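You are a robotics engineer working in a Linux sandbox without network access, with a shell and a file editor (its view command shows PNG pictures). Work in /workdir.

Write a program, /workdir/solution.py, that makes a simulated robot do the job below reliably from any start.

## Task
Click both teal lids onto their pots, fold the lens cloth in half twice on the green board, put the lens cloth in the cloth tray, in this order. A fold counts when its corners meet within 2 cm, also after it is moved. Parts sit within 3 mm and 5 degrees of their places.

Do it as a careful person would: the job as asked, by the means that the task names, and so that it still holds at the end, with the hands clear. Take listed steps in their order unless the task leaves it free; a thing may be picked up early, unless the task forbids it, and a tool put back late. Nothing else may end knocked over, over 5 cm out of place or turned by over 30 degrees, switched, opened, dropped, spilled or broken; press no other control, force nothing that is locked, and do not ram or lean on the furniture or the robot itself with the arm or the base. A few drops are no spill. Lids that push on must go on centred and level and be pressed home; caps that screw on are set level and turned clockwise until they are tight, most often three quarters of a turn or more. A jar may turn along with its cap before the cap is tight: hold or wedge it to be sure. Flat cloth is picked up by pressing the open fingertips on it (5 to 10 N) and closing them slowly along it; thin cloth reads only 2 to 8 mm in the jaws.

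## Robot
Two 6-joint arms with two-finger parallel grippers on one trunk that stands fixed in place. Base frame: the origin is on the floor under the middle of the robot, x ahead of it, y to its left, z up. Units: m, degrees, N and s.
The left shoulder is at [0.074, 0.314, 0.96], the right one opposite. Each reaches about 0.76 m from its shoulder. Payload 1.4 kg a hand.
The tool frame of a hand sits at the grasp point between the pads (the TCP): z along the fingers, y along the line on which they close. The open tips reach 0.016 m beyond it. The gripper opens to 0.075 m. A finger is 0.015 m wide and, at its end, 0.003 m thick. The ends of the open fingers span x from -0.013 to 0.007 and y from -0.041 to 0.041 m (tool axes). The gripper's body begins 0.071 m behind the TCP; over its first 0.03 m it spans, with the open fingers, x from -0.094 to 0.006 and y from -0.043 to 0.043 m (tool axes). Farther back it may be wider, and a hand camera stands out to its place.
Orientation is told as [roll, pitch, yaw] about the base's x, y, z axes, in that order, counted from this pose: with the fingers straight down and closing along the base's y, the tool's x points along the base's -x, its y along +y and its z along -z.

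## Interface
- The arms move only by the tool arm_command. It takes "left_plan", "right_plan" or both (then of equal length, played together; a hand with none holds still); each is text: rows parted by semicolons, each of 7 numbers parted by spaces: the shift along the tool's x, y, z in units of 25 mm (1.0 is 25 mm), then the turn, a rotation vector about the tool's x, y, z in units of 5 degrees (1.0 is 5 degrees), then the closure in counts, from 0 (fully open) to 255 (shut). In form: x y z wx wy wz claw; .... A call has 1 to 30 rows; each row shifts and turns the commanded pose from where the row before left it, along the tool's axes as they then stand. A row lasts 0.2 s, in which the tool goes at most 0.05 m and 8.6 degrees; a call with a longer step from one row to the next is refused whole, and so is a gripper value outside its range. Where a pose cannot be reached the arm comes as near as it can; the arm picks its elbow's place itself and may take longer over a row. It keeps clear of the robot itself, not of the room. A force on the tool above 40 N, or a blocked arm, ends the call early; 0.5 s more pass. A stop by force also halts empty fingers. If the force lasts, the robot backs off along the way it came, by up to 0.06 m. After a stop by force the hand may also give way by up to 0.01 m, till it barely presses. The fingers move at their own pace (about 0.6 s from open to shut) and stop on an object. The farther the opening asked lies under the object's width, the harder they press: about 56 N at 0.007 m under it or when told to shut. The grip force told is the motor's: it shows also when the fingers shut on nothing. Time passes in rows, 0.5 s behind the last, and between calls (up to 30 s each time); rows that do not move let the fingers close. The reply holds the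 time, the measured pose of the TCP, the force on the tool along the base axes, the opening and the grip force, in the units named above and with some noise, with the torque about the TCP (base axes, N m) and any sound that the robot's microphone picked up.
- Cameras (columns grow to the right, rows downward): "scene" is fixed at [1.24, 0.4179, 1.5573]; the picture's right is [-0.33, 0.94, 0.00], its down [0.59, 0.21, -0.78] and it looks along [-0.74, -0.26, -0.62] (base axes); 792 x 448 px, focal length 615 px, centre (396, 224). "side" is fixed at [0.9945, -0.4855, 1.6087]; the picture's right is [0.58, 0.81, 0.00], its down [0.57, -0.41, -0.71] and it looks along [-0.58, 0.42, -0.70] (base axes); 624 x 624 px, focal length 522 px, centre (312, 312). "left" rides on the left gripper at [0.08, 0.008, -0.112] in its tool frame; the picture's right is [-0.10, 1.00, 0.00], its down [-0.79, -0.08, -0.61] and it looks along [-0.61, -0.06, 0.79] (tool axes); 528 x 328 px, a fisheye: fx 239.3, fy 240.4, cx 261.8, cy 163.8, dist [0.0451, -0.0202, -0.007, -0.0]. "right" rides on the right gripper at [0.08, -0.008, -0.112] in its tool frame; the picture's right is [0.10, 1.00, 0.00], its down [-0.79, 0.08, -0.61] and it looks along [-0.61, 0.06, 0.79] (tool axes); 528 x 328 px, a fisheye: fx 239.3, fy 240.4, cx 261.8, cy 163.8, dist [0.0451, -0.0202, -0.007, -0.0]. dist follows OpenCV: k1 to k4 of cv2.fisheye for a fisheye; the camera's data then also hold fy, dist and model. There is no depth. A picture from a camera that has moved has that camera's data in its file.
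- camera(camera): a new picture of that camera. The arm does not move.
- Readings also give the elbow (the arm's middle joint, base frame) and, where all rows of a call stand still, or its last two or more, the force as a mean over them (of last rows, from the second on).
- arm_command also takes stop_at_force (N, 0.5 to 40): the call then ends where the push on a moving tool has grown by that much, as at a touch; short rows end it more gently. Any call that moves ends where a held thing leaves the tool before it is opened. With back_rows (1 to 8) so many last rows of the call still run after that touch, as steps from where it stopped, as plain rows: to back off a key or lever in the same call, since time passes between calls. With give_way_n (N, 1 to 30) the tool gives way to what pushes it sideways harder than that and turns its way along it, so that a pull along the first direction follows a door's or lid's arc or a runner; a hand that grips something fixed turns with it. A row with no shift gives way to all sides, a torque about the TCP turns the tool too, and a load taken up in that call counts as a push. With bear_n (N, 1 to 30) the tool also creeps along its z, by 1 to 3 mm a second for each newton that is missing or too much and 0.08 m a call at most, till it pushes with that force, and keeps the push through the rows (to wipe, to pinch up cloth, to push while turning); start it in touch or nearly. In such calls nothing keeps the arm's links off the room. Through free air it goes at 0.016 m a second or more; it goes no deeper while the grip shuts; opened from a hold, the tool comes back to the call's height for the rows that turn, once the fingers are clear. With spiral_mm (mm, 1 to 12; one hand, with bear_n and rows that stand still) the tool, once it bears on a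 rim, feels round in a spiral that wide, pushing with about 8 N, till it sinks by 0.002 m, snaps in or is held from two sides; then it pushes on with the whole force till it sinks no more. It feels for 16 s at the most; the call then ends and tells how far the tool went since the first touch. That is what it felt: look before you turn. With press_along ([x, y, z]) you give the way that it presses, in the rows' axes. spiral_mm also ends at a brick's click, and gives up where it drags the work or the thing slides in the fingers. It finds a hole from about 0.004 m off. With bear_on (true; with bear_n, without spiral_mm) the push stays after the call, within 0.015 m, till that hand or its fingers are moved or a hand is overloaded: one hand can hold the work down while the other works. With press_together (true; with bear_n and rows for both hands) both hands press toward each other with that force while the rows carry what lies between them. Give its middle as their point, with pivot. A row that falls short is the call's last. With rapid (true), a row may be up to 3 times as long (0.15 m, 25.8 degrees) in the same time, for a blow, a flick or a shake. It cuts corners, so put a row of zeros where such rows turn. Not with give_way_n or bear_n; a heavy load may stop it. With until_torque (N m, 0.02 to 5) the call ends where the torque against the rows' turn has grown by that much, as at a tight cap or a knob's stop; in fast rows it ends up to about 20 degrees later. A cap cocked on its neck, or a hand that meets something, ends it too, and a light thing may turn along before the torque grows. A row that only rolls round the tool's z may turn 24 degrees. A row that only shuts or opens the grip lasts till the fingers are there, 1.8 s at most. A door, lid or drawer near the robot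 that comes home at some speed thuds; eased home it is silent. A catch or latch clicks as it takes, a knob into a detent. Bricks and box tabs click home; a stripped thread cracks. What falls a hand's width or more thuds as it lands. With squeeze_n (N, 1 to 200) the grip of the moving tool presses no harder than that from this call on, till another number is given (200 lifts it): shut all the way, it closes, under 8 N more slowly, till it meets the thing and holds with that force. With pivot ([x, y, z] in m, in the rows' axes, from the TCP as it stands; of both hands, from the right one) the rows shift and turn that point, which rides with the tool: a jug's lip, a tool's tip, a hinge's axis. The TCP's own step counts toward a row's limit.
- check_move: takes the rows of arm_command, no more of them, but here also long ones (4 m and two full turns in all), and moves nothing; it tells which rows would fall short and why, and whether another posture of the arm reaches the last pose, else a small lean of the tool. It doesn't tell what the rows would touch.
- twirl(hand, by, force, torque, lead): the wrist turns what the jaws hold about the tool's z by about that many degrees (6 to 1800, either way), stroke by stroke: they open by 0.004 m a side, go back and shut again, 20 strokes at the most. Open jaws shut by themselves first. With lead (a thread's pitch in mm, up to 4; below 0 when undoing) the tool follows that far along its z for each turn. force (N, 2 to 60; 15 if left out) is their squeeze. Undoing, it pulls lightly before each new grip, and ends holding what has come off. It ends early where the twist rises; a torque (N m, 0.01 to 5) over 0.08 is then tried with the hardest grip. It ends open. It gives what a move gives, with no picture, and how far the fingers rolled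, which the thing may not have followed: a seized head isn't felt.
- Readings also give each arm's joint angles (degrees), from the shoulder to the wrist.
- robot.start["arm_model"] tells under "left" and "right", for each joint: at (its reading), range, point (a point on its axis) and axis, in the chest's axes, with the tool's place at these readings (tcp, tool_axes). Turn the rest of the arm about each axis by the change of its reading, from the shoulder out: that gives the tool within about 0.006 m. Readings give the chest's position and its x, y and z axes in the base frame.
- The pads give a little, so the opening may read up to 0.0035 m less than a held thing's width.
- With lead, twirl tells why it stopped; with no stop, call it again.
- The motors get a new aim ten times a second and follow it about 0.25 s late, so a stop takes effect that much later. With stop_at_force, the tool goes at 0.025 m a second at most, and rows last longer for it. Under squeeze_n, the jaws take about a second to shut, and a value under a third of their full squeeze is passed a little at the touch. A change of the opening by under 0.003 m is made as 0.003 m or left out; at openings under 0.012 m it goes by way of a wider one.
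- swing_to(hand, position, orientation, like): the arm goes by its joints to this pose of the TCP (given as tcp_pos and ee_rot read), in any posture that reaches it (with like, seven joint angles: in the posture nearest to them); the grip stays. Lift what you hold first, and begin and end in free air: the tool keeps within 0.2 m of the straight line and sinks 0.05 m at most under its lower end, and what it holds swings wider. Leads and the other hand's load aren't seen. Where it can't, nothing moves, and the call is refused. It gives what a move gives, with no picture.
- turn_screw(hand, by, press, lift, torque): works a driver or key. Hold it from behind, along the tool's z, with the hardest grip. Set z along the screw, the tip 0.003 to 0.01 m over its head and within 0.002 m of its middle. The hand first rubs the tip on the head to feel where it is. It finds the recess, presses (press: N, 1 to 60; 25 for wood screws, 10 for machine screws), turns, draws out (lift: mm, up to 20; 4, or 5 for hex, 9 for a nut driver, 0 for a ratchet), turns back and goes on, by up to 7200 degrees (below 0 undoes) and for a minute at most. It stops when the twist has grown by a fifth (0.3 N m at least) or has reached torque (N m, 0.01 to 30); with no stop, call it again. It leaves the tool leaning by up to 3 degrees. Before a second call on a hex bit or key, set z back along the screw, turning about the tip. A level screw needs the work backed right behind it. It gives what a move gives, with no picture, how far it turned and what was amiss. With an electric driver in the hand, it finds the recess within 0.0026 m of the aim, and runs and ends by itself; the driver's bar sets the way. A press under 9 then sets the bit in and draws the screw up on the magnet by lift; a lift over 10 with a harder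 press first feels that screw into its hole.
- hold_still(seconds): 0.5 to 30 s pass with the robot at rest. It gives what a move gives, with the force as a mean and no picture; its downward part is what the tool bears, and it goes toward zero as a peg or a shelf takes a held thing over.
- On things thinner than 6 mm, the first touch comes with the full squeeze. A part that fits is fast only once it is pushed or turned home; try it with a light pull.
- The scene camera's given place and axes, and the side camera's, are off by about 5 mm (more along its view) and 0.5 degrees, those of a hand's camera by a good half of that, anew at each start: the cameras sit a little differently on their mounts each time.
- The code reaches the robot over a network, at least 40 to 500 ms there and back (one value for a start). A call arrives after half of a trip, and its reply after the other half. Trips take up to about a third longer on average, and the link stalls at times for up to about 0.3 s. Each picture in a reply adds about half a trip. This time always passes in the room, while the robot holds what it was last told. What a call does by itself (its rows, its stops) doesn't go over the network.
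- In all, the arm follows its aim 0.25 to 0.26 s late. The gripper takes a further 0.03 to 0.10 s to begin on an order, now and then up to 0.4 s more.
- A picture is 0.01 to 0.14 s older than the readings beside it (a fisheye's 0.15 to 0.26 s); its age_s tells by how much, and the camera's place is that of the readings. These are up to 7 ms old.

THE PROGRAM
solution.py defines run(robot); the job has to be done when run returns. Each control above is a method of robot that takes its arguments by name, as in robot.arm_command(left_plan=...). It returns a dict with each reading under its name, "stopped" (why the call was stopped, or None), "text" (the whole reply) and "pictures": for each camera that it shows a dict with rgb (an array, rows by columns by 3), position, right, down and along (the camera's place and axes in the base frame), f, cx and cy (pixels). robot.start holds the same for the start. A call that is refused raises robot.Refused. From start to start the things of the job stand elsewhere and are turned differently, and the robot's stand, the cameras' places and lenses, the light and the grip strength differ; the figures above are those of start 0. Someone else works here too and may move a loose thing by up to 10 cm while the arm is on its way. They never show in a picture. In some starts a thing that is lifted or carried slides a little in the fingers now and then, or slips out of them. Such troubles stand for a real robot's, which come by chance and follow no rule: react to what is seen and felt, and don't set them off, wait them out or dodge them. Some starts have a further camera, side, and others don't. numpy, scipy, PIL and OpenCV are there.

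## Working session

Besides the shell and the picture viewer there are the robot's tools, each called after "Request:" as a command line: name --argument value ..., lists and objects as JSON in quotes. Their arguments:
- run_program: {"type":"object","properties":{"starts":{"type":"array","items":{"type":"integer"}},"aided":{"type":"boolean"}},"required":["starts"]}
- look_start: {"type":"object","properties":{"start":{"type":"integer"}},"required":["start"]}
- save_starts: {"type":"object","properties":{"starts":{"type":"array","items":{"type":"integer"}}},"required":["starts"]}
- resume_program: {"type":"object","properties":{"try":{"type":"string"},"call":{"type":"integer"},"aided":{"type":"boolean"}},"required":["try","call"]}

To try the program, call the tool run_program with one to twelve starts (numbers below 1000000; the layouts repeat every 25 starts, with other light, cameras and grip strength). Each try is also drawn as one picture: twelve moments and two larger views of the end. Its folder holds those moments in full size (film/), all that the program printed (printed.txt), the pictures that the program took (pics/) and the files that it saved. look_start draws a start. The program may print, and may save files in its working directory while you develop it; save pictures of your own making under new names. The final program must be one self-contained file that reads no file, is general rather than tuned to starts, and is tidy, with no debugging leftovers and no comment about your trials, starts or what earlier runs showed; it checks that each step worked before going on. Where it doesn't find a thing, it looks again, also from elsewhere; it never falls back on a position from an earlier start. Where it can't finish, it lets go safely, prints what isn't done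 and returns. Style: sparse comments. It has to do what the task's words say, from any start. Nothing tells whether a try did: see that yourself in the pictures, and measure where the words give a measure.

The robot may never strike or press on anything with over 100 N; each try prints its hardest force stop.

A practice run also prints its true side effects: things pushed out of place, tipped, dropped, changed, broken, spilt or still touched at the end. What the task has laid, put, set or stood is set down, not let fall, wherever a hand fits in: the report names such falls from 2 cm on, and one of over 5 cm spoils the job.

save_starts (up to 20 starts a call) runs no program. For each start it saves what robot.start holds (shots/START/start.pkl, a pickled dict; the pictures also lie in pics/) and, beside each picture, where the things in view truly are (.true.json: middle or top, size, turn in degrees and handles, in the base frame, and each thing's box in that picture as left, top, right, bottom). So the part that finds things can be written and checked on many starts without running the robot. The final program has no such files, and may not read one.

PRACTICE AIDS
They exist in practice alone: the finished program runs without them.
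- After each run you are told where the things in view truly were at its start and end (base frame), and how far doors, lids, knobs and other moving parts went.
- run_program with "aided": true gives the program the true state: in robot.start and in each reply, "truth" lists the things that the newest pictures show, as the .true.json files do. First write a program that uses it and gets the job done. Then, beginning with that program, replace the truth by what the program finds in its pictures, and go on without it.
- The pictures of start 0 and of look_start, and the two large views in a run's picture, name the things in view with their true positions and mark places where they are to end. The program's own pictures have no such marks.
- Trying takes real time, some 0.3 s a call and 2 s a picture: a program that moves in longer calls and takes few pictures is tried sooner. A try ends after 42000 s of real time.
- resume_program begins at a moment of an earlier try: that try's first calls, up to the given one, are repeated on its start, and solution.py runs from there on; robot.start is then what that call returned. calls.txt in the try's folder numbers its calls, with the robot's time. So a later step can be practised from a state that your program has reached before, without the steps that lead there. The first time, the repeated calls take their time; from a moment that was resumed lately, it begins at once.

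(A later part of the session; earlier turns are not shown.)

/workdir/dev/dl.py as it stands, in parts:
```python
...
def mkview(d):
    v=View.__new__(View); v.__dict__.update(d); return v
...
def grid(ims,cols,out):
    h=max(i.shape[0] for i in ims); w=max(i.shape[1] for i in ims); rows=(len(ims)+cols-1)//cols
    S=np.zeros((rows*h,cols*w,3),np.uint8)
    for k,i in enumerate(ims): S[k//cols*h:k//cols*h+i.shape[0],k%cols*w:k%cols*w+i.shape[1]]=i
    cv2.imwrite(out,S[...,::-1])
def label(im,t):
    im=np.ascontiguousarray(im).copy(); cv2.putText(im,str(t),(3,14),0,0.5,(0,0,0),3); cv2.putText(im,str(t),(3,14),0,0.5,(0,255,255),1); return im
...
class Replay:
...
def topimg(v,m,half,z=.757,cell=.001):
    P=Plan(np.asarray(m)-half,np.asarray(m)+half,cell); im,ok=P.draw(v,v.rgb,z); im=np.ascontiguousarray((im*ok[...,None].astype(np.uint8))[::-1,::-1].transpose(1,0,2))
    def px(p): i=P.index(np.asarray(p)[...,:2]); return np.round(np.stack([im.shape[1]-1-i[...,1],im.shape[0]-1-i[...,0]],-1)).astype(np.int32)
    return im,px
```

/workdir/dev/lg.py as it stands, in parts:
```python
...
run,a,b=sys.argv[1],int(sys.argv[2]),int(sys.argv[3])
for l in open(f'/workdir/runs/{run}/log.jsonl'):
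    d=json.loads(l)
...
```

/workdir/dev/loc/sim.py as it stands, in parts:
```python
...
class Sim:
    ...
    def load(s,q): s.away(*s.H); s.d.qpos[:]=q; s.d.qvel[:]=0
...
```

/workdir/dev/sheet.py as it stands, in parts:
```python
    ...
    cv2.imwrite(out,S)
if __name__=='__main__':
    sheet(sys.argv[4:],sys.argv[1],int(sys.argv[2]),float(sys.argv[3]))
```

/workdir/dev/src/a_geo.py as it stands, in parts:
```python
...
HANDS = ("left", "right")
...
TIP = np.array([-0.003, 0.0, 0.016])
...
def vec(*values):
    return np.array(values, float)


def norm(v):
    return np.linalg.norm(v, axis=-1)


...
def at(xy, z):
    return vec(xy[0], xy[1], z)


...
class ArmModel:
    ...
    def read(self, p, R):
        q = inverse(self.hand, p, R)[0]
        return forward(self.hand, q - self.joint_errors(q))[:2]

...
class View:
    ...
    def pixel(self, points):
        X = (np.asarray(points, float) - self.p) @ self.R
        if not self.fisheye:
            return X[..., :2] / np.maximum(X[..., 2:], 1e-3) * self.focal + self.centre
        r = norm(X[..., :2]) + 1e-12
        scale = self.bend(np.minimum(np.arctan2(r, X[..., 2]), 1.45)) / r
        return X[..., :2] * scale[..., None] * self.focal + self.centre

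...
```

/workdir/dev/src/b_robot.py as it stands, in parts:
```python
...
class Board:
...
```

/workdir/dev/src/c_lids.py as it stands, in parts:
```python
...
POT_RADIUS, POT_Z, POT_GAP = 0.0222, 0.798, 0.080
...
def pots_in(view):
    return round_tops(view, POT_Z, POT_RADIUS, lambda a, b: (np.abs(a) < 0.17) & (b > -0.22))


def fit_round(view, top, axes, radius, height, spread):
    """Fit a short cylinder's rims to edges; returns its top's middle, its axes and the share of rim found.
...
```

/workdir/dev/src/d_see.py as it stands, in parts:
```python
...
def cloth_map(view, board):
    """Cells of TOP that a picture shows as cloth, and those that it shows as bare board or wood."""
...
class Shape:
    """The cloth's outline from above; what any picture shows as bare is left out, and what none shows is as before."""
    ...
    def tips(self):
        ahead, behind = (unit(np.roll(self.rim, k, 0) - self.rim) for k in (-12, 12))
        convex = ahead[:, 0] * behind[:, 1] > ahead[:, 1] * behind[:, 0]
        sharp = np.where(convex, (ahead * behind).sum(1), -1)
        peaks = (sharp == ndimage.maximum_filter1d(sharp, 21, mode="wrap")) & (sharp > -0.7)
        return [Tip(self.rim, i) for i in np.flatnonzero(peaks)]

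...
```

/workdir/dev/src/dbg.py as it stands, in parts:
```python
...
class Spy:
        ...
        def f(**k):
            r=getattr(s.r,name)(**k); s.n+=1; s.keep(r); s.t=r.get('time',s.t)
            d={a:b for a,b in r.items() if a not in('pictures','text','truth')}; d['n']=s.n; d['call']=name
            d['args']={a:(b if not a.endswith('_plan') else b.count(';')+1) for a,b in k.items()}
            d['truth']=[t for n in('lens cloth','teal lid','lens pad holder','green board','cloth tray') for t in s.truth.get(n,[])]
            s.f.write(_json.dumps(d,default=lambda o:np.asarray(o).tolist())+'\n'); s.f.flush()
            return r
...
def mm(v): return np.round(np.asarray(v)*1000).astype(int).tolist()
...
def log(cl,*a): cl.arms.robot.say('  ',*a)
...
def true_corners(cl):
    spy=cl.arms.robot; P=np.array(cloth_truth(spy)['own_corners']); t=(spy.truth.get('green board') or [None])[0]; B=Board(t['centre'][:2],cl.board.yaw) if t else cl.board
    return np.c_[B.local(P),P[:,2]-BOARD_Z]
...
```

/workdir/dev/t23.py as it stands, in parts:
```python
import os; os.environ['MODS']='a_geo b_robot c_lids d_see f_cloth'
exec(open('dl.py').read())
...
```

Request:
run_program --starts '[0,2,3,4,7,10,12,15,17,20,21,24]' --aided true

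```text
start 0: the program ran to its end; ended at 279 s after 163 calls; force stops 0; side effects: none; picture: runs/082_start0/film.png
truly, at the start (base frame, m): lens pad holder middle [0.554, 0.279, 0.774], turned -89.0 degrees; teal lid middle [0.434, 0.369, 0.756], turned -79.0 degrees; teal lid middle [0.454, 0.281, 0.756], turned -73.0 degrees; lens cloth middle [0.469, -0.308, 0.77], its own corners [[0.567, -0.278, 0.751], [0.519, -0.367, 0.751], [0.489, -0.356, 0.781], [0.36, -0.224, 0.751]], 30% lying open; green board top [0.494, -0.007, 0.762], turned -92.0 degrees; cloth tray top [0.45, 0.581, 0.754], turned -89.0 degrees; green board middle [0.494, -0.007, 0.756], turned -92.0 degrees; cloth tray middle [0.45, 0.581, 0.76], turned -89.0 degrees
truly, at the end (base frame, m): lens pad holder middle [0.551, 0.279, 0.774], turned -89.0 degrees; teal lid middle [0.55, 0.319, 0.797], turned -99.0 degrees; teal lid middle [0.551, 0.239, 0.797], turned -152.0 degrees; lens cloth middle [0.44, -0.125, 0.772], its own corners [[0.427, -0.029, 0.78], [0.473, 0.052, 0.783], [0.433, -0.102, 0.773], [0.417, -0.254, 0.751]], 39% lying open; green board top [0.494, -0.007, 0.762], turned -92.0 degrees; cloth tray top [0.45, 0.581, 0.754], turned -89.0 degrees; antistatic bag middle [0.38, -0.56, 0.761], turned -100.0 degrees; cloth tray middle [0.45, 0.581, 0.76], turned -89.0 degrees; grey instrument box middle [0.215, -0.725, 0.845], turned -86.0 degrees; antistatic bag middle [0.55, -0.535, 0.77], turned -78.0 degrees; stubby power driver middle [0.493, -0.675, 0.772], turned -28.0 degrees; relay middle [0.649, -0.296, 0.765], turned -82.0 degrees; capacitor middle [0.664, -0.379, 0.77], turned -82.0 degrees; terminal block middle [0.657, -0.338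, 0.76], turned -82.0 degrees

start 2: the program crashed; ended at 200 s after 154 calls; force stops 0; side effects: none; picture: runs/082_start2/film.png
truly, at the start (base frame, m): lens pad holder middle [0.572, 0.31, 0.774], turned 7.0 degrees; teal lid middle [0.448, 0.355, 0.756], turned -97.0 degrees; teal lid middle [0.429, 0.282, 0.756], turned -96.0 degrees; lens cloth middle [0.476, -0.309, 0.769], its own corners [[0.568, -0.243, 0.757], [0.55, -0.348, 0.751], [0.53, -0.355, 0.769], [0.346, -0.274, 0.753]], 29% lying open; green board top [0.541, 0.052, 0.762], turned -89.0 degrees; cloth tray top [0.47, 0.565, 0.754], turned -73.0 degrees; cloth tray middle [0.47, 0.565, 0.76], turned -73.0 degrees; green board middle [0.541, 0.052, 0.756], turned -89.0 degrees
truly, at the end (base frame, m): lens pad holder middle [0.572, 0.31, 0.774], turned 7.0 degrees; teal lid middle [0.46, 0.389, 0.756], turned -166.0 degrees; teal lid middle [0.365, 0.329, 0.756], turned -98.0 degrees; lens cloth middle [0.476, -0.309, 0.769], its own corners [[0.568, -0.243, 0.757], [0.55, -0.348, 0.751], [0.53, -0.355, 0.769], [0.346, -0.274, 0.753]], 29% lying open; green board top [0.541, 0.052, 0.762], turned -89.0 degrees; cloth tray top [0.47, 0.565, 0.754], turned -73.0 degrees; cloth tray middle [0.47, 0.565, 0.76], turned -73.0 degrees; antistatic bag middle [0.38, -0.56, 0.761], turned -100.0 degrees; green board middle [0.541, 0.052, 0.756], turned -89.0 degrees; grey instrument box middle [0.215, -0.725, 0.845], turned -86.0 degrees; antistatic bag middle [0.55, -0.535, 0.77], turned -78.0 degrees; stubby power driver middle [0.493, -0.675, 0.772], turned -28.0 degrees; memory chip middle [0.654, 0.694, 0.757], turned -90.0 degrees; chip tray middle [0.67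, 0.72, 0.753], turned -90.0 degrees; capacitor middle [0.664, -0.379, 0.77], turned -82.0 degrees; relay middle [0.649, -0.296, 0.765], turned -82.0 degrees
Traceback (most recent call last):
  File "solution.py", line 1522, in run
    arms,board=begin(robot); cl=Cloth(arms,board); Lids(arms,board).run(); arms.park("left"); arms.look("scene"); arms.robot.say("lids",arms.robot.lids()); LIMIT=arms.robot.t+200; cl.run()
                                                   ~~~~~~~~~~~~~~~~~~~~^^
  File "solution.py", line 754, in run
    raise Trouble("a lid would not go onto its pot")
<run_path>.Trouble: a lid would not go onto its pot

start 3: the program ran to its end; ended at 354 s after 192 calls; force stops 0; side effects: none; picture: runs/082_start3/film.png
truly, at the start (base frame, m): lens pad holder middle [0.497, 0.203, 0.774], turned -100.0 degrees; teal lid middle [0.386, 0.254, 0.756], turned -82.0 degrees; teal lid middle [0.368, 0.176, 0.756], turned -77.0 degrees; lens cloth middle [0.407, -0.404, 0.773], its own corners [[0.504, -0.349, 0.755], [0.487, -0.452, 0.751], [0.443, -0.432, 0.76], [0.308, -0.344, 0.751]], 25% lying open; green board top [0.461, -0.084, 0.762], turned -91.0 degrees; cloth tray top [0.391, 0.478, 0.754], turned -93.0 degrees; cloth tray middle [0.391, 0.478, 0.76], turned -93.0 degrees; green board middle [0.461, -0.084, 0.756], turned -91.0 degrees; memory chip middle [0.604, 0.594, 0.757], turned -90.0 degrees; microchip middle [0.604, 0.646, 0.757], turned -90.0 degrees
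truly, at the end (base frame, m): lens pad holder middle [0.496, 0.204, 0.774], turned -100.0 degrees; teal lid middle [0.504, 0.243, 0.797], turned -83.0 degrees; teal lid middle [0.489, 0.165, 0.797], turned -58.0 degrees; lens cloth middle [0.477, -0.211, 0.771], its own corners [[0.533, -0.082, 0.763], [0.475, -0.045, 0.783], [0.486, -0.237, 0.763], [0.503, -0.312, 0.751]], 36% lying open; green board top [0.461, -0.084, 0.762], turned -91.0 degrees; cloth tray top [0.391, 0.478, 0.754], turned -93.0 degrees; cloth tray middle [0.391, 0.478, 0.76], turned -93.0 degrees; antistatic bag middle [0.33, -0.66, 0.761], turned -100.0 degrees; antistatic bag middle [0.5, -0.635, 0.77], turned -78.0 degrees; relay middle [0.599, -0.396, 0.765], turned -82.0 degrees; capacitor middle [0.614, -0.479, 0.77], turned -82.0 degrees; open parts tray middle [0.625, -0.435, 0.767], turned -82.0 degrees; relay middle [0.635, -0.391, 0.765], turned -82.0 degrees; green board middle [0.461, -0.084, 0.756], turned -91.0 degrees; terminal block middle [0.639, -0.433, 0.76], turned -82.0 degrees; capacitor middle [0.647, -0.474, 0.77], turned -82.0 degrees

start 4: the program crashed; ended at 402 s after 276 calls; force stops 0; side effects: optics cloth is still touched; picture: runs/082_start4/film.png
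truly, at the start (base frame, m): lens pad holder middle [0.509, 0.213, 0.774], turned 112.0 degrees; teal lid middle [0.382, 0.276, 0.756], turned -100.0 degrees; teal lid middle [0.393, 0.153, 0.756], turned -74.0 degrees; lens cloth middle [0.418, -0.41, 0.772], its own corners [[0.516, -0.393, 0.751], [0.463, -0.47, 0.752], [0.437, -0.455, 0.792], [0.312, -0.302, 0.751]], 30% lying open; green board top [0.468, -0.102, 0.762], turned -84.0 degrees; cloth tray top [0.385, 0.45, 0.754], turned -92.0 degrees; cloth tray middle [0.385, 0.45, 0.76], turned -92.0 degrees; green board middle [0.468, -0.102, 0.756], turned -84.0 degrees; memory chip middle [0.604, 0.594, 0.757], turned -90.0 degrees; microchip middle [0.604, 0.646, 0.757], turned -90.0 degrees
truly, at the end (base frame, m): lens pad holder middle [0.508, 0.213, 0.774], turned 112.0 degrees; teal lid middle [0.493, 0.25, 0.797], turned -103.0 degrees; teal lid middle [0.523, 0.176, 0.797], turned -24.0 degrees; lens cloth middle [0.275, 0.431, 0.809], its own corners [[0.318, 0.411, 0.755], [0.282, 0.429, 0.793], [0.318, 0.44, 0.763], [0.325, 0.49, 0.755]], 15% lying open; green board top [0.468, -0.102, 0.762], turned -84.0 degrees; cloth tray top [0.385, 0.45, 0.754], turned -92.0 degrees; cloth tray middle [0.385, 0.45, 0.76], turned -92.0 degrees; antistatic bag middle [0.33, -0.66, 0.761], turned -100.0 degrees; memory chip middle [0.604, 0.594, 0.757], turned -90.0 degrees; relay middle [0.599, -0.396, 0.765], turned -82.0 degrees; antistatic bag middle [0.5, -0.635, 0.77], turned -78.0 degrees; terminal block middle [0.607, -0.438, 0.76], turned -82.0 degrees; microchip middle [0.604, 0.646, 0.757], turned -90.0 degrees; chip tray middle [0.62, 0.62, 0.753], turned -90.0 degrees; capacitor middle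 [0.614, -0.479, 0.77], turned -82.0 degrees; open parts tray middle [0.625, -0.435, 0.767], turned -82.0 degrees
Traceback (most recent call last):
  File "solution.py", line 1522, in run
    arms,board=begin(robot); cl=Cloth(arms,board); Lids(arms,board).run(); arms.park("left"); arms.look("scene"); arms.robot.say("lids",arms.robot.lids()); LIMIT=arms.robot.t+200; cl.run()
                                                                                                                                                                                    ~~~~~~^^
  File "solution.py", line 1247, in run
    self.put_away()
    ~~~~~~~~~~~~~^^
  File "solution.py", line 1442, in put_away
    closeups(self, box)  # DEBUG
    ~~~~~~~~^^^^^^^^^^^
  File "solution.py", line 1498, in closeups
    for z in(.13,): a.swing({'left':(*overhead(a,'left',K,z+.05),.075)},rest=2); a.look('left'); log(cl,'closeup')
                                      ~~~~~~~~^^^^^^^^^^^^^^^^^^
  File "solution.py", line 721, in overhead
    raise Trouble("a place to be looked at is out of reach")
<run_path>.Trouble: a place to be looked at is out of reach

start 7: the program ran to its end; ended at 348 s after 203 calls; force stops 0; side effects: none; picture: runs/082_start7/film.png
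truly, at the start (base frame, m): lens pad holder middle [0.591, 0.16, 0.774], turned -89.0 degrees; teal lid middle [0.484, 0.226, 0.756], turned -87.0 degrees; teal lid middle [0.505, 0.114, 0.756], turned -105.0 degrees; lens cloth middle [0.495, -0.408, 0.77], its own corners [[0.592, -0.36, 0.753], [0.571, -0.466, 0.751], [0.52, -0.526, 0.751], [0.403, -0.349, 0.751]], 31% lying open; green board top [0.566, -0.145, 0.762], turned -93.0 degrees; cloth tray top [0.532, 0.411, 0.754], turned -98.0 degrees; green board middle [0.566, -0.145, 0.756], turned -93.0 degrees; cloth tray middle [0.532, 0.411, 0.76], turned -98.0 degrees
truly, at the end (base frame, m): lens pad holder middle [0.59, 0.16, 0.774], turned -90.0 degrees; teal lid middle [0.589, 0.2, 0.797], turned -88.0 degrees; teal lid middle [0.59, 0.12, 0.797], turned -101.0 degrees; lens cloth middle [0.563, -0.032, 0.774], its own corners [[0.664, 0.037, 0.751], [0.539, -0.157, 0.767], [0.657, 0.041, 0.756], [0.41, 0.037, 0.763]], 39% lying open; green board top [0.566, -0.145, 0.762], turned -93.0 degrees; cloth tray top [0.532, 0.411, 0.754], turned -98.0 degrees; cloth tray middle [0.532, 0.411, 0.76], turned -98.0 degrees; antistatic bag middle [0.43, -0.71, 0.761], turned -100.0 degrees

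start 10: the program ran to its end; ended at 352 s after 207 calls; force stops 0; side effects: none; picture: runs/082_start10/film.png
truly, at the start (base frame, m): lens pad holder middle [0.533, 0.321, 0.774], turned -93.0 degrees; teal lid middle [0.433, 0.363, 0.756], turned -96.0 degrees; teal lid middle [0.431, 0.28, 0.756], turned -88.0 degrees; lens cloth middle [0.483, -0.276, 0.771], its own corners [[0.595, -0.248, 0.755], [0.543, -0.323, 0.751], [0.503, -0.309, 0.784], [0.399, -0.207, 0.751]], 24% lying open; green board top [0.5, 0.039, 0.762], turned -93.0 degrees; cloth tray top [0.473, 0.544, 0.754], turned -93.0 degrees; green board middle [0.5, 0.039, 0.756], turned -93.0 degrees; cloth tray middle [0.473, 0.544, 0.76], turned -93.0 degrees
truly, at the end (base frame, m): lens pad holder middle [0.532, 0.321, 0.774], turned -92.0 degrees; teal lid middle [0.53, 0.281, 0.797], turned -108.0 degrees; teal lid middle [0.534, 0.361, 0.797], turned -64.0 degrees; lens cloth middle [0.419, 0.043, 0.766], its own corners [[0.559, -0.095, 0.763], [0.317, -0.051, 0.758], [0.343, 0.108, 0.793], [0.549, 0.018, 0.763]], 55% lying open; green board top [0.5, 0.039, 0.762], turned -93.0 degrees; cloth tray top [0.473, 0.544, 0.754], turned -93.0 degrees; antistatic bag middle [0.38, -0.56, 0.761], turned -100.0 degrees; cloth tray middle [0.473, 0.544, 0.76], turned -93.0 degrees; grey instrument box middle [0.215, -0.725, 0.845], turned -86.0 degrees; antistatic bag middle [0.55, -0.535, 0.77], turned -78.0 degrees; stubby power driver middle [0.493, -0.675, 0.772], turned -28.0 degrees; capacitor middle [0.664, -0.379, 0.77], turned -82.0 degrees; relay middle [0.649, -0.296, 0.765], turned -82.0 degrees; terminal block middle [0.657, -0.338, 0.76], turned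 -82.0 degrees

start 12: the program ran to its end; ended at 366 s after 197 calls; force stops 0; side effects: none; picture: runs/082_start12/film.png
truly, at the start (base frame, m): lens pad holder middle [0.552, 0.231, 0.774], turned -78.0 degrees; teal lid middle [0.455, 0.271, 0.756], turned -86.0 degrees; teal lid middle [0.425, 0.176, 0.756], turned -93.0 degrees; lens cloth middle [0.48, -0.369, 0.771], its own corners [[0.58, -0.324, 0.772], [0.554, -0.421, 0.751], [0.51, -0.39, 0.765], [0.357, -0.313, 0.753]], 27% lying open; green board top [0.511, -0.067, 0.762], turned -97.0 degrees; cloth tray top [0.45, 0.444, 0.754], turned -92.0 degrees; cloth tray middle [0.45, 0.444, 0.76], turned -92.0 degrees; green board middle [0.511, -0.067, 0.756], turned -97.0 degrees
truly, at the end (base frame, m): lens pad holder middle [0.551, 0.232, 0.774], turned -78.0 degrees; teal lid middle [0.543, 0.271, 0.797], turned -82.0 degrees; teal lid middle [0.559, 0.193, 0.797], turned -91.0 degrees; lens cloth middle [0.5, -0.226, 0.77], its own corners [[0.47, -0.03, 0.787], [0.49, -0.249, 0.762], [0.474, -0.42, 0.76], [0.515, -0.2, 0.765]], 34% lying open; green board top [0.511, -0.067, 0.762], turned -97.0 degrees; cloth tray top [0.45, 0.444, 0.754], turned -92.0 degrees; cloth tray middle [0.45, 0.444, 0.76], turned -92.0 degrees; antistatic bag middle [0.38, -0.66, 0.761], turned -100.0 degrees; antistatic bag middle [0.55, -0.635, 0.77], turned -78.0 degrees; relay middle [0.649, -0.396, 0.765], turned -82.0 degrees

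start 15: the program ran to its end; ended at 357 s after 198 calls; force stops 0; side effects: none; picture: runs/082_start15/film.png
truly, at the start (base frame, m): lens pad holder middle [0.625, 0.175, 0.774], turned -124.0 degrees; teal lid middle [0.493, 0.21, 0.756], turned -78.0 degrees; teal lid middle [0.496, 0.124, 0.756], turned -116.0 degrees; lens cloth middle [0.484, -0.417, 0.768], its own corners [[0.585, -0.372, 0.754], [0.545, -0.48, 0.751], [0.49, -0.46, 0.78], [0.359, -0.347, 0.751]], 31% lying open; green board top [0.561, -0.125, 0.762], turned -90.0 degrees; cloth tray top [0.52, 0.414, 0.754], turned -92.0 degrees; cloth tray middle [0.52, 0.414, 0.76], turned -92.0 degrees; green board middle [0.561, -0.125, 0.756], turned -90.0 degrees
truly, at the end (base frame, m): lens pad holder middle [0.623, 0.176, 0.774], turned -123.0 degrees; teal lid middle [0.601, 0.142, 0.797], turned -76.0 degrees; teal lid middle [0.645, 0.209, 0.797], turned -44.0 degrees; lens cloth middle [0.505, -0.129, 0.764], its own corners [[0.575, 0.026, 0.764], [0.579, 0.024, 0.764], [0.573, -0.285, 0.763], [0.57, -0.282, 0.779]], 49% lying open; green board top [0.561, -0.125, 0.762], turned -90.0 degrees; cloth tray top [0.52, 0.414, 0.754], turned -92.0 degrees; cloth tray middle [0.52, 0.414, 0.76], turned -92.0 degrees; antistatic bag middle [0.43, -0.71, 0.761], turned -100.0 degrees

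start 17: the program ran to its end; ended at 328 s after 171 calls; force stops 0; side effects: none; picture: runs/082_start17/film.png
truly, at the start (base frame, m): lens pad holder middle [0.617, 0.142, 0.774], turned 6.0 degrees; teal lid middle [0.499, 0.18, 0.756], turned -89.0 degrees; teal lid middle [0.469, 0.089, 0.756], turned -84.0 degrees; lens cloth middle [0.556, -0.477, 0.769], its own corners [[0.655, -0.427, 0.755], [0.643, -0.528, 0.751], [0.567, -0.592, 0.78], [0.479, -0.406, 0.751]], 30% lying open; green board top [0.567, -0.198, 0.762], turned -96.0 degrees; cloth tray top [0.539, 0.358, 0.754], turned -86.0 degrees; cloth tray middle [0.539, 0.358, 0.76], turned -86.0 degrees; green board middle [0.567, -0.198, 0.756], turned -96.0 degrees
truly, at the end (base frame, m): lens pad holder middle [0.616, 0.142, 0.774], turned 6.0 degrees; teal lid middle [0.656, 0.147, 0.797], turned -89.0 degrees; teal lid middle [0.577, 0.138, 0.797], turned -84.0 degrees; lens cloth middle [0.514, -0.188, 0.763], its own corners [[0.564, -0.347, 0.763], [0.565, -0.352, 0.768], [0.605, -0.043, 0.767], [0.605, -0.041, 0.765]], 50% lying open; green board top [0.567, -0.198, 0.762], turned -96.0 degrees; cloth tray top [0.539, 0.358, 0.754], turned -86.0 degrees; cloth tray middle [0.539, 0.358, 0.76], turned -86.0 degrees; green board middle [0.567, -0.198, 0.756], turned -96.0 degrees

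start 20: the program ran to its end; ended at 319 s after 210 calls; force stops 0; side effects: none; picture: runs/082_start20/film.png
truly, at the start (base frame, m): lens pad holder middle [0.555, 0.238, 0.774], turned -90.0 degrees; teal lid middle [0.425, 0.248, 0.756], turned -89.0 degrees; teal lid middle [0.451, 0.178, 0.756], turned -94.0 degrees; lens cloth middle [0.459, -0.35, 0.768], its own corners [[0.558, -0.321, 0.76], [0.531, -0.405, 0.751], [0.473, -0.389, 0.785], [0.388, -0.283, 0.751]], 27% lying open; green board top [0.52, -0.065, 0.762], turned -95.0 degrees; cloth tray top [0.465, 0.473, 0.754], turned -84.0 degrees; cloth tray middle [0.465, 0.473, 0.76], turned -84.0 degrees; green board middle [0.52, -0.065, 0.756], turned -95.0 degrees
truly, at the end (base frame, m): lens pad holder middle [0.554, 0.238, 0.774], turned -90.0 degrees; teal lid middle [0.554, 0.278, 0.797], turned -22.0 degrees; teal lid middle [0.555, 0.198, 0.797], turned -90.0 degrees; lens cloth middle [0.374, -0.259, 0.769], its own corners [[0.355, -0.316, 0.756], [0.3, -0.318, 0.756], [0.315, -0.174, 0.754], [0.488, -0.124, 0.768]], 36% lying open; green board top [0.52, -0.065, 0.762], turned -95.0 degrees; cloth tray top [0.465, 0.473, 0.754], turned -84.0 degrees; cloth tray middle [0.465, 0.473, 0.76], turned -84.0 degrees; antistatic bag middle [0.38, -0.66, 0.761], turned -100.0 degrees; antistatic bag middle [0.55, -0.635, 0.77], turned -78.0 degrees; relay middle [0.649, -0.396, 0.765], turned -82.0 degrees

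start 21: the program crashed; ended at 251 s after 172 calls; force stops 0; side effects: none; picture: runs/082_start21/film.png
truly, at the start (base frame, m): lens pad holder middle [0.592, 0.104, 0.774], turned -84.0 degrees; teal lid middle [0.48, 0.151, 0.756], turned -83.0 degrees; teal lid middle [0.494, 0.071, 0.756], turned -98.0 degrees; lens cloth middle [0.509, -0.508, 0.771], its own corners [[0.616, -0.493, 0.759], [0.571, -0.564, 0.751], [0.506, -0.561, 0.781], [0.426, -0.425, 0.751]], 29% lying open; green board top [0.546, -0.179, 0.762], turned -93.0 degrees; cloth tray top [0.546, 0.337, 0.754], turned -92.0 degrees; cloth tray middle [0.546, 0.337, 0.76], turned -92.0 degrees; green board middle [0.546, -0.179, 0.756], turned -93.0 degrees
truly, at the end (base frame, m): lens pad holder middle [0.593, 0.104, 0.774], turned -84.0 degrees; teal lid middle [0.535, 0.115, 0.756], turned 147.0 degrees; teal lid middle [0.589, 0.144, 0.797], turned -87.0 degrees; lens cloth middle [0.509, -0.508, 0.771], its own corners [[0.616, -0.493, 0.759], [0.571, -0.564, 0.751], [0.506, -0.561, 0.781], [0.426, -0.425, 0.751]], 29% lying open; green board top [0.546, -0.179, 0.762], turned -93.0 degrees; cloth tray top [0.546, 0.337, 0.754], turned -92.0 degrees; cloth tray middle [0.546, 0.337, 0.76], turned -92.0 degrees; green board middle [0.546, -0.179, 0.756], turned -93.0 degrees; memory chip middle [0.704, 0.494, 0.757], turned -90.0 degrees
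Traceback (most recent call last):
  File "solution.py", line 1522, in run
    arms,board=begin(robot); cl=Cloth(arms,board); Lids(arms,board).run(); arms.park("left"); arms.look("scene"); arms.robot.say("lids",arms.robot.lids()); LIMIT=arms.robot.t+200; cl.run()
                                                   ~~~~~~~~~~~~~~~~~~~~^^
  File "solution.py", line 754, in run
    raise Trouble("a lid would not go onto its pot")
<run_path>.Trouble: a lid would not go onto its pot

start 24: the program crashed; ended at 247 s after 200 calls; force stops 0; side effects: none; picture: runs/082_start24/film.png
truly, at the start (base frame, m): lens pad holder middle [0.57, 0.094, 0.774], turned 37.0 degrees; teal lid middle [0.449, 0.153, 0.756], turned -80.0 degrees; teal lid middle [0.442, 0.064, 0.756], turned -69.0 degrees; lens cloth middle [0.465, -0.514, 0.769], its own corners [[0.581, -0.49, 0.755], [0.527, -0.573, 0.752], [0.473, -0.557, 0.779], [0.388, -0.417, 0.751]], 30% lying open; green board top [0.526, -0.183, 0.762], turned -90.0 degrees; cloth tray top [0.461, 0.348, 0.754], turned -83.0 degrees; cloth tray middle [0.461, 0.348, 0.76], turned -83.0 degrees; green board middle [0.526, -0.183, 0.756], turned -90.0 degrees; memory chip middle [0.654, 0.494, 0.757], turned -90.0 degrees; microchip middle [0.654, 0.546, 0.757], turned -90.0 degrees
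truly, at the end (base frame, m): lens pad holder middle [0.569, 0.095, 0.774], turned 37.0 degrees; teal lid middle [0.601, 0.119, 0.797], turned -78.0 degrees; teal lid middle [0.537, 0.071, 0.797], turned -65.0 degrees; lens cloth middle [0.465, -0.514, 0.769], its own corners [[0.581, -0.49, 0.755], [0.527, -0.573, 0.752], [0.473, -0.557, 0.779], [0.388, -0.417, 0.751]], 30% lying open; green board top [0.526, -0.183, 0.762], turned -90.0 degrees; cloth tray top [0.461, 0.348, 0.754], turned -83.0 degrees; cloth tray middle [0.461, 0.348, 0.76], turned -83.0 degrees; memory chip middle [0.654, 0.494, 0.757], turned -90.0 degrees; microchip middle [0.654, 0.546, 0.757], turned -90.0 degrees; chip tray middle [0.67, 0.52, 0.753], turned -90.0 degrees; memory chip middle [0.686, 0.52, 0.757], turned -90.0 degrees; power resistor middle [0.63, 0.655, 0.758], turned -84.0 degrees; power resistor middle [0.68, 0.655, 0.758], turned -90.0 degrees; lithium cell middle [0.613, 0.774, 0.762], turned -90.0 degrees; lithium cell middle [0.635, 0.774, 0.762], turned -90.0 degrees; cell tray middle [0.635, 0.775, 0.758], turned -90.0 degrees
Traceback (most recent call last):
  File "solution.py", line 1522, in run
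    arms,board=begin(robot); cl=Cloth(arms,board); Lids(arms,board).run(); arms.park("left"); arms.look("scene"); arms.robot.say("lids",arms.robot.lids()); LIMIT=arms.robot.t+200; cl.run()
                                                   ~~~~~~~~~~~~~~~~~~~~^^
  File "solution.py", line 749, in run
    pot, lid, others = self.survey()
                       ~~~~~~~~~~~^^
  File "solution.py", line 775, in survey
    raise Trouble("a lid or its pot could not be found")
<run_path>.Trouble: a lid or its pot could not be found
```

```bash
cd /workdir/runs; ls -d 082*; for d in 082_*; do echo "== $d"; grep -E "calibrated|lids|SLIP|STOP| flat | half | quarter | tray " $d/notes.txt | cut -c1-200; done
```

```text
082_start0
082_start10
082_start12
082_start15
082_start17
082_start2
082_start20
082_start21
082_start24
082_start3
082_start4
082_start7
== 082_start0
[57] t73 lids [([550, 319, 797], 0), ([551, 239, 797], 0)]
[79] t118 SLIP the cloth is not where it was [[-38, -112], [2, 33], [-29, -148], [-26, -370]] open 0.51 top 36
[98] t154 SLIP the cloth is not where it was [[-40, -109], [-17, 30], [-28, -151], [-33, -374]] open 0.51 top 32
[147] t248 SLIP the cloth is not where it was [[-65, -24], [-22, 57], [-57, -97], [-66, -254]] open 0.38 top 34 r:w0.0018
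[159] t272 SLIP the cloth is not where it was [[-66, -25], [-24, 58], [-57, -98], [-66, -250]] open 0.39 top 34
== 082_start10
[30] t41 calibrated True
[85] t112 lids [([530, 281, 797], 0), ([534, 361, 797], 0)]
[107] t154 SLIP the cloth is not where it was [[-43, -70], [-77, 67], [-65, -113], [-54, -359]] open 0.54 top 35
[133] t209 SLIP the cloth is not where it was [[-68, -126], [-63, -375], [-38, -129], [38, 34]] open 0.55 top 30
[202] t348 flat area 0.58 across 214 217 tip[52, 84] a103 runs[206, 160] c3:102 tip[71, -131] a93 runs[192, 264] c0:3 [[68, -130], [-177, -102], [-161, 59], [50, -18]] open 0.55 top 31
[203] t348 SLIP the cloth did not spread flat [[68, -130], [-177, -102], [-161, 59], [50, -18]] open 0.55 top 31
== 082_start12
[30] t45 calibrated True
[84] t119 lids [([543, 271, 797], 0), ([559, 193, 797], 0)]
[115] t186 STOP stopped in row 3 (right hand): the held thing left the tool; the commanded pose is now the [0.0]
[160] t286 flat area 0.71 across 259 247 tip[69, 112] a123 runs[122, 204] c0:57 tip[84, -134] a89 runs[230, 320] c1:6 [[34, 68], [85, -128], [-209, -105], [-185, 133]] open 0.72 top 24
[161] t286 SLIP the cloth did not spread flat [[34, 68], [85, -128], [-209, -105], [-185, 133]] open 0.72 top 24
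[193] t358 SLIP the cloth is not where it was [[-45, 32], [0, -183], [3, -355], [19, -132]] open 0.34 top 38
== 082_start15
[76] t102 lids [([601, 142, 797], 0), ([645, 209, 797], 0)]
[101] t163 SLIP no corner came within reach [[-149, -140], [-11, 32], [-93, -101], [-133, -348]] open 0.4 top 40 r:w0.0016
[174] t312 flat area 0.85 across 304 323 tip[90, 160] a98 runs[270, 322] c0:5 tip[72, -162] a94 runs[322, 270] c3:15 [[85, 160], [-149, 156], [-195, -115], [75, -148]] open 0.83 top 26
[191] t347 half box[160, 319] at[-58, -6] yaw-4 rag6 wx[151, 164] wy[326, 317] pairs [4, -2, 0] [3, -3, -16] span 309 open 0.49 top 18
[194] t351 SLIP the first fold is uneven [[14, 151], [18, 149], [12, -160], [9, -157]] open 0.49 top 18
== 082_start17
[62] t93 lids [([656, 147, 797], 0), ([577, 138, 797], 0)]
[101] t172 STOP stopped in row 3 (right hand): the held thing left the tool; the commanded pose is now the [0.0]
[147] t277 flat area 0.86 across 313 316 tip[82, 144] a91 runs[306, 320] c2:2 tip[62, -172] a93 runs[324, 274] c1:1 [[-159, -139], [62, -171], [81, 142], [-158, 157]] open 0.83 top 19
[164] t317 half box[160, 319] at[-58, 5] yaw-1 rag4 wx[160, 162] wy[318, 321] pairs [0, -2, 2] [2, -5, 5] span 310 open 0.5 top 12
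[167] t320 SLIP the first fold is uneven [[14, -148], [15, -153], [20, 158], [20, 160]] open 0.5 top 12
== 082_start2
[120] t153 STOP stopped in row 13 (left hand): the held thing left the tool; the commanded pose is now the [0.0206]
[151] t196 STOP stopped in row 13 (left hand): the held thing left the tool; the commanded pose is now the [0.021]
== 082_start20
[30] t41 calibrated True
[92] t118 lids [([554, 278, 797], 0), ([555, 198, 797], 0)]
[114] t162 SLIP the cloth is not where it was [[-63, -115], [-34, 50], [7, -120], [-55, -346]] open 0.37 top 49
[146] t227 SLIP the cloth is not where it was [[-142, -265], [-197, -272], [-194, -127], [-27, -62]] open 0.36 top 40
[156] t242 SLIP the cloth is not where it was [[-142, -265], [-197, -272], [-194, -127], [-27, -62]] open 0.36 top 40
[166] t255 SLIP the cloth is not where it was [[-142, -265], [-197, -272], [-194, -127], [-27, -62]] open 0.36 top 40
[176] t270 SLIP the cloth is not where it was [[-142, -265], [-197, -272], [-194, -127], [-27, -62]] open 0.36 top 40
[186] t285 SLIP the cloth is not where it was [[-142, -265], [-197, -272], [-194, -127], [-27, -62]] open 0.36 top 40
[196] t299 SLIP the cloth is not where it was [[-142, -265], [-197, -272], [-194, -127], [-27, -62]] open 0.36 top 40
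[206] t314 SLIP the cloth is not where it was [[-142, -265], [-197, -272], [-194, -127], [-27, -62]] open 0.36 top 40
== 082_start21
[30] t43 calibrated True
== 082_start24
[30] t41 calibrated True
== 082_start3
[30] t48 calibrated True
[86] t132 lids [([504, 243, 797], 0), ([489, 165, 797], 0)]
[114] t196 STOP stopped in row 3 (right hand): the held thing left the tool; the commanded pose is now the [0.0]
[123] t214 STOP stopped in row 3 (right hand): the held thing left the tool; the commanded pose is now the [0.0]
[132] t232 STOP stopped in row 3 (right hand): the held thing left the tool; the commanded pose is now the [0.0]
[133] t232 SLIP the cloth would not be pinched up [[-89, -147], [-18, 11], [3, -119], [-34, -364]] open 0.39 top 40
[186] t343 SLIP the cloth hangs bunched [[71, 5], [12, 41], [27, -153], [44, -228]] open 0.35 top 37 r:w0.0017
== 082_start4
[67] t78 lids [([493, 250, 797], 0), ([523, 176, 797], 0)]
[143] t223 flat area 0.83 across 285 295 tip[90, 160] a90 runs[274, 294] c2:28 tip[90, -136] a104 runs[296, 288] c1:3 [[-164, -122], [88, -133], [88, 132], [-185, 154]] open 0.78 top 31
[162] t259 half box[179, 321] at[-21, 14] yaw1 rag9 wx[184, 169] wy[324, 311] pairs [-56, -11, 1] [0, -34, -1] span 290 open 0.52 top 32
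[248] t361 quarter box[160, 173] at[-62, -53] yaw7 rag8 wx[160, 155] wy[177, 160] GAP 47 rel [[12, -26], [8, 20], [-21, 0], [2, 6]] open 0.26 top 33
[276] t402 tray box[245, 185] at[-189, -540] yaw-6 rag35 wx[121, 85] wy[0, 123] in tray [-3, -1115] GAP 84 rel [[4, -32], [-30, -11], [7, -3], [18, 46]] open 0.15 top 162
== 082_start7
[30] t41 calibrated True
[79] t106 lids [([589, 200, 797], 0), ([590, 120, 797], 0)]
[129] t209 STOP stopped in row 3 (right hand): the held thing left the tool; the commanded pose is now the [0.0]
[139] t226 STOP stopped in row 3 (right hand): the held thing left the tool; the commanded pose is now the [0.0]
[140] t226 SLIP the cloth would not be pinched up [[-130, -107], [-97, 77], [-117, -140], [-98, -339]] open 0.61 top 33
[175] t292 STOP stopped in row 3 (right hand): the held thing left the tool; the commanded pose is now the [0.0009]
[197] t338 SLIP the cloth is out of reach [[89, 187], [-26, -13], [82, 190], [-156, 164]] open 0.39 top 37 l:w0.002
```

```bash
cd /workdir/runs; for s in 2 21 24; do echo "== $s"; head -${N:-22} 082_start$s/notes.txt | cut -c1-170; done; cat > /workdir/dev/v.py <<'EOF'
import os; os.environ.setdefault('MODS','a_geo b_robot c_lids d_see f_cloth')
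exec(open('/workdir/dev/dl.py').read())
def pics(run):
    out=[]; f=open(f'/workdir/runs/{run}/pics.pkl','rb')
    while True:
        try: n,c,d=pickle.load(f)
        except Exception: return out
        d['rgb']=cv2.imdecode(d['rgb'],1)[...,::-1].copy(); out.append((n,c,mkview(d)))
def logs(run): return {d['n']:d for d in map(json.loads,open(f'/workdir/runs/{run}/log.jsonl'))}
def boardof(run): return Board(*pickle.load(open(f'/workdir/runs/{run}/board.pkl','rb')))
def rn(a): r,s=a.split('_'); return f'{int(r):03}_start{s}'
if __name__=='__main__':
    # v.py mode cols size RUN_START:n,n,a-b ...   mode: raw | top (cloth map from above) | crop
    mode,cols,S=sys.argv[1],int(sys.argv[2]),int(sys.argv[3]); ims=[]
    for a in sys.argv[4:]:
        run,ns=a.split(':'); run=rn(run); L=logs(run); B=boardof(run); P=pics(run); want=[]
        for t in ns.split(','):
            if '-' in t: lo,hi=map(int,t.split('-')); want+=[p for p in P if lo<=p[0]<=hi]
            else: want.append([p for p in P if p[0]<=int(t)][-1])
        for n,c,v in want:
            T=[t for t in L[n]['truth'] if t['name']=='lens cloth']; W=float(os.environ.get('W',.5))
            if mode=='raw': im=cv2.resize(v.rgb,None,fx=S/v.width,fy=S/v.width,interpolation=cv2.INTER_AREA)
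            elif mode=='top':
                m=T[0]['centre'][:2] if T else B.centre; im,px=topimg(v,m,W/2,z=.762,cell=W/S)
                try:
                    Sh=Shape([cloth_map(v,B)]); cv2.polylines(im,[px(Sh.rim)],True,(0,0,255),1)
                    for t in Sh.tips(): cv2.circle(im,tuple(px(t.place).tolist()),2,(255,255,255),-1)
                except Trouble: pass
                for j,p in enumerate(T[0]['own_corners'] if T else []): w=tuple(px(p).tolist()); cv2.circle(im,w,3,(255,0,0),1); cv2.putText(im,str(j),w,0,.45,(255,0,0),1)
            else:
                cc=np.array(T[0]['centre'])+vec(0,0,.01); u=v.pixel(cc); k=S/(W*v.focal[0]/norm(cc-v.p))
                if c in HANDS: u=v.pixel(v.tool[0]+v.tool[1]@TIP); k=S/float(os.environ.get("PX",400))
                o=vec(S/2,S*.42); im=cv2.warpAffine(v.rgb,np.c_[k*np.eye(2),o-k*u],(S,int(S*.8)),flags=cv2.INTER_CUBIC)
                for j,p in enumerate(T[0]['own_corners']): w=tuple(np.round((v.pixel(p)-u)*k+o).astype(int).tolist()); cv2.circle(im,w,3,(255,0,0),1); cv2.putText(im,str(j),w,0,.45,(255,0,0),1)
            ims.append(label(im,f'{run[1:].replace("start","")} {n} {c}'))
    grid(ims,min(cols,len(ims)),'/workdir/dev/s1.png')
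EOF
```

```text
== 2
[9] t10 at lid left tip [441, 360, 756] F [0.5, 0.0, -0.5] w 0.0679 
[9] t10    off [1, 0, 0]
[13] t16    in hand [-1, 0, 8] [-3, 0, 8] [-0.2 -1.6  0. ] 0.89 1
[24] t31 at lid left tip [439, 359, 756] F [-1.7, -0.9, 0.2] w 0.0679 
[24] t31    off [0, 1, 0]
[28] t37    in hand [-2, 0, 7] [-5, 0, 9] [-0.  -1.9 -0. ] 0.85 1
[39] t52 at lid left tip [439, 357, 757] F [0.0, 0.2, -0.7] w 0.0679 
[39] t52    off [0, -1, 0]
[43] t58    in hand [-3, 0, 8] [-5, 0, 8] [ 0.1 -1.7  0. ] 0.88 1
[54] t72 at lid left tip [442, 357, 757] F [0.4, 0.8, 0.8] w 0.0679 
[54] t72    off [1, 1, 0]
[58] t78    in hand [-1, 0, 7] [-4, 0, 8] [ 0.  -1.9 -0. ] 0.91 1
[76] t99 at lid left tip [439, 356, 757] F [-1.4, -0.6, -0.4] w 0.0683 
[76] t99    off [0, 1, 1]
[80] t105    in hand [-2, 0, 8] [-5, 0, 9] [ 0.1 -1.7 -0. ] 0.93 1
[84] t111 set left tip [611, 318, 804] F [0.6, 1.3, 7.1] w 0.05 
[84] t111    gap 8 [0, 1, 8] [([620, 315, 804], 3), ([365, 329, 756], 0)]
[87] t114    in hand [-5, 0, 9] [-3, 0, 8] [-0.4  6.1  0. ] 0.72 3
[91] t116    in hand [-3, 0, 8] [-5, 0, 12] [-0.3 -3.3  0. ] 0.76 1
[94] t119    in hand [-5, 0, 12] [-5, 0, 12] [-0.3 -0.9  0. ] 0.77 1
[100] t126 set left tip [511, 308, 804] F [0.5, -1.0, 7.6] w 0.05 
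[100] t126    gap 6 [4, 1, 6] [([521, 305, 804], 0), ([365, 329, 756], 0)]
== 21
[30] t43 calibrated True
[38] t55 at lid left tip [502, 53, 761] F [0.0, 0.2, 0.3] w 0.068 
[38] t55    off [2, -1, 1]
[42] t60    in hand [0, 0, 8] [-3, -1, 9] [ 0.1 -2.7  0. ] 0.67 7
[45] t63    in hand [-3, -1, 9] [-3, -1, 9] [-0.1  2.   0. ] 0.8 1
[47] t65    in hand [-3, -1, 9] [-3, -1, 9] [-0.4 -0.5  0. ] 0.87 1
[53] t72 set left tip [599, 124, 801] F [-0.6, 0.7, 5.2] w 0.0506 
[53] t72    gap 4 [1, -1, 4] [([480, 151, 756], 0), ([589, 144, 798], 1)]
[54] t74 press 12  left tip [598, 125, 800] F [-5.16, 2.4, 13.42] w 0.0506 
[55] t76 press 19 snap left tip [597, 125, 798] F [-4.51, 2.27, 20.67] w 0.0506 
[67] t92 at lid left tip [489, 137, 761] F [-1.1, 0.7, 0.6] w 0.0678 
[67] t92    off [0, 1, -1]
[71] t98    in hand [-3, 0, 8] [-5, -2, 10] [-0.  -2.4  0. ] 0.8 1
[74] t100    in hand [-5, -2, 10] [-5, -1, 10] [0. 1. 0.] 0.78 1
[77] t102    in hand [-5, -1, 10] [-5, -1, 11] [ 0.1 -0.   0. ] 0.76 1
[80] t104    in hand [-5, -1, 11] [-5, -2, 11] [-0.1 -0.1  0. ] 0.8 1
[91] t120 at lid left tip [481, 135, 762] F [1.2, 0.7, 0.8] w 0.068 
[91] t120    off [2, -2, 2]
[95] t126    in hand [1, 0, 9] [-3, -1, 9] [-0.4 -2.1  0. ] 0.79 1
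[98] t128    in hand [-3, -1, 9] [-3, -1, 9] [-0.1  0.7  0. ] 0.73 1
[101] t134 set left tip [588, 53, 801] F [-3.3, 1.2, 11.8] w 0.0508 
[101] t134    gap 3 [-4, 1, 4] [([581, 72, 798], 28), ([589, 144, 797], 0)]
== 24
[30] t41 calibrated True
[38] t53 at lid left tip [464, 49, 760] F [-2.0, 2.3, 3.5] w 0.068 
[38] t53    off [0, -1, 3]
[42] t59    in hand [-1, 0, 11] [-3, 0, 13] [-0.4 -1.5  0. ] 0.82 1
[48] t66 set left tip [609, 114, 806] F [-1.7, 0.8, 5.1] w 0.0505 
[48] t66    gap 6 [1, 0, 6] [([449, 153, 756], 0), ([586, 126, 804], 1)]
[51] t69    in hand [-3, 0, 13] [-3, 0, 13] [-0.2 -1.   0. ] 0.81 1
[53] t71    in hand [-3, 0, 13] [-3, 0, 13] [-0.1 -0.4  0. ] 0.85 1
[56] t72    in hand [-3, 0, 13] [-3, 0, 13] [ 0.2  0.  -0. ] 0.84 1
[59] t78 set left tip [622, 107, 806] F [-1.4, 0.9, 9.9] w 0.0505 
[59] t78    gap 6 [1, -1, 6] [([449, 153, 756], 0), ([599, 121, 804], 1)]
[62] t81    in hand [-3, 0, 13] [-3, 0, 13] [-0.4 -2.   0. ] 0.83 1
[74] t99 at lid left tip [462, 48, 760] F [-1.7, 1.7, 1.0] w 0.0676 
[74] t99    off [1, 0, 2]
[78] t104    in hand [-1, 0, 10] [-2, 0, 12] [-0.2 -1.3  0. ] 0.79 1
[81] t106    in hand [-2, 0, 12] [-3, 0, 13] [-0.4 -0.4  0. ] 0.87 1
[87] t113 set left tip [628, 106, 806] F [-1.5, 0.6, 4.3] w 0.0506 
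[87] t113    gap 6 [1, -1, 6] [([449, 153, 756], 0), ([604, 121, 805], 0)]
[90] t116    in hand [-3, 0, 13] [-2, 1, 12] [-0.2 -0.  -0. ] 0.79 1
[93] t118    in hand [-2, 1, 12] [-2, 0, 13] [-0.2  0.2  0. ] 0.82 1
[96] t120    in hand [-2, 0, 13] [-3, 0, 13] [-0.  -0.6 -0. ] 0.83 1
[108] t138 at lid left tip [462, 52, 760] F [-3.9, 1.4, 2.8] w 0.0674 
```

```bash
cd /workdir/dev; python3 v.py raw 4 400 82_2:13,15,80,85 82_21:42,45,71,74 82_24:42,43,51,53; python3 - <<'EOF'
exec(open('v.py').read().split("if __name__")[0])
for a,n in(('82_2',13),('82_21',42),('82_21',71),('82_24',42),('82_24',51)):
    v=[p for p in pics(rn(a)) if p[0]<=n][-1][2]; L=logs(rn(a))[n]; h=[t for t in L['truth'] if 'holder' in t['name']][0]
    print(a,n,'holder',mm(h['centre']),h['yaw'],'pots',mm(pots_in(v)),[ (mm(f[0]),round(f[2],2)) for xy in pots_in(v) for f in [fit_round(v,at(xy,POT_Z),np.eye(3),POT_RADIUS,0,vec(.008,.008,.005,.01,.01))]])
EOF
```

```text
82_2 13 holder [572, 310, 774] 7.0 pots [[626, 316]] [([616, 317, 810], np.float64(0.93))]
82_21 42 holder [592, 104, 774] -84.0 pots [[572, 62]] [([586, 54, 777], np.float64(0.9))]
82_21 71 holder [592, 105, 774] -84.0 pots [[574, 58]] [([587, 50, 780], np.float64(0.96))]
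82_24 42 holder [570, 94, 774] 37.0 pots [[608, 114]] [([618, 110, 784], np.float64(1.0))]
82_24 51 holder [570, 94, 774] 37.0 pots [[620, 108], [556, 60]] [([625, 106, 794], np.float64(0.98)), ([558, 56, 794], np.float64(0.98))]
```

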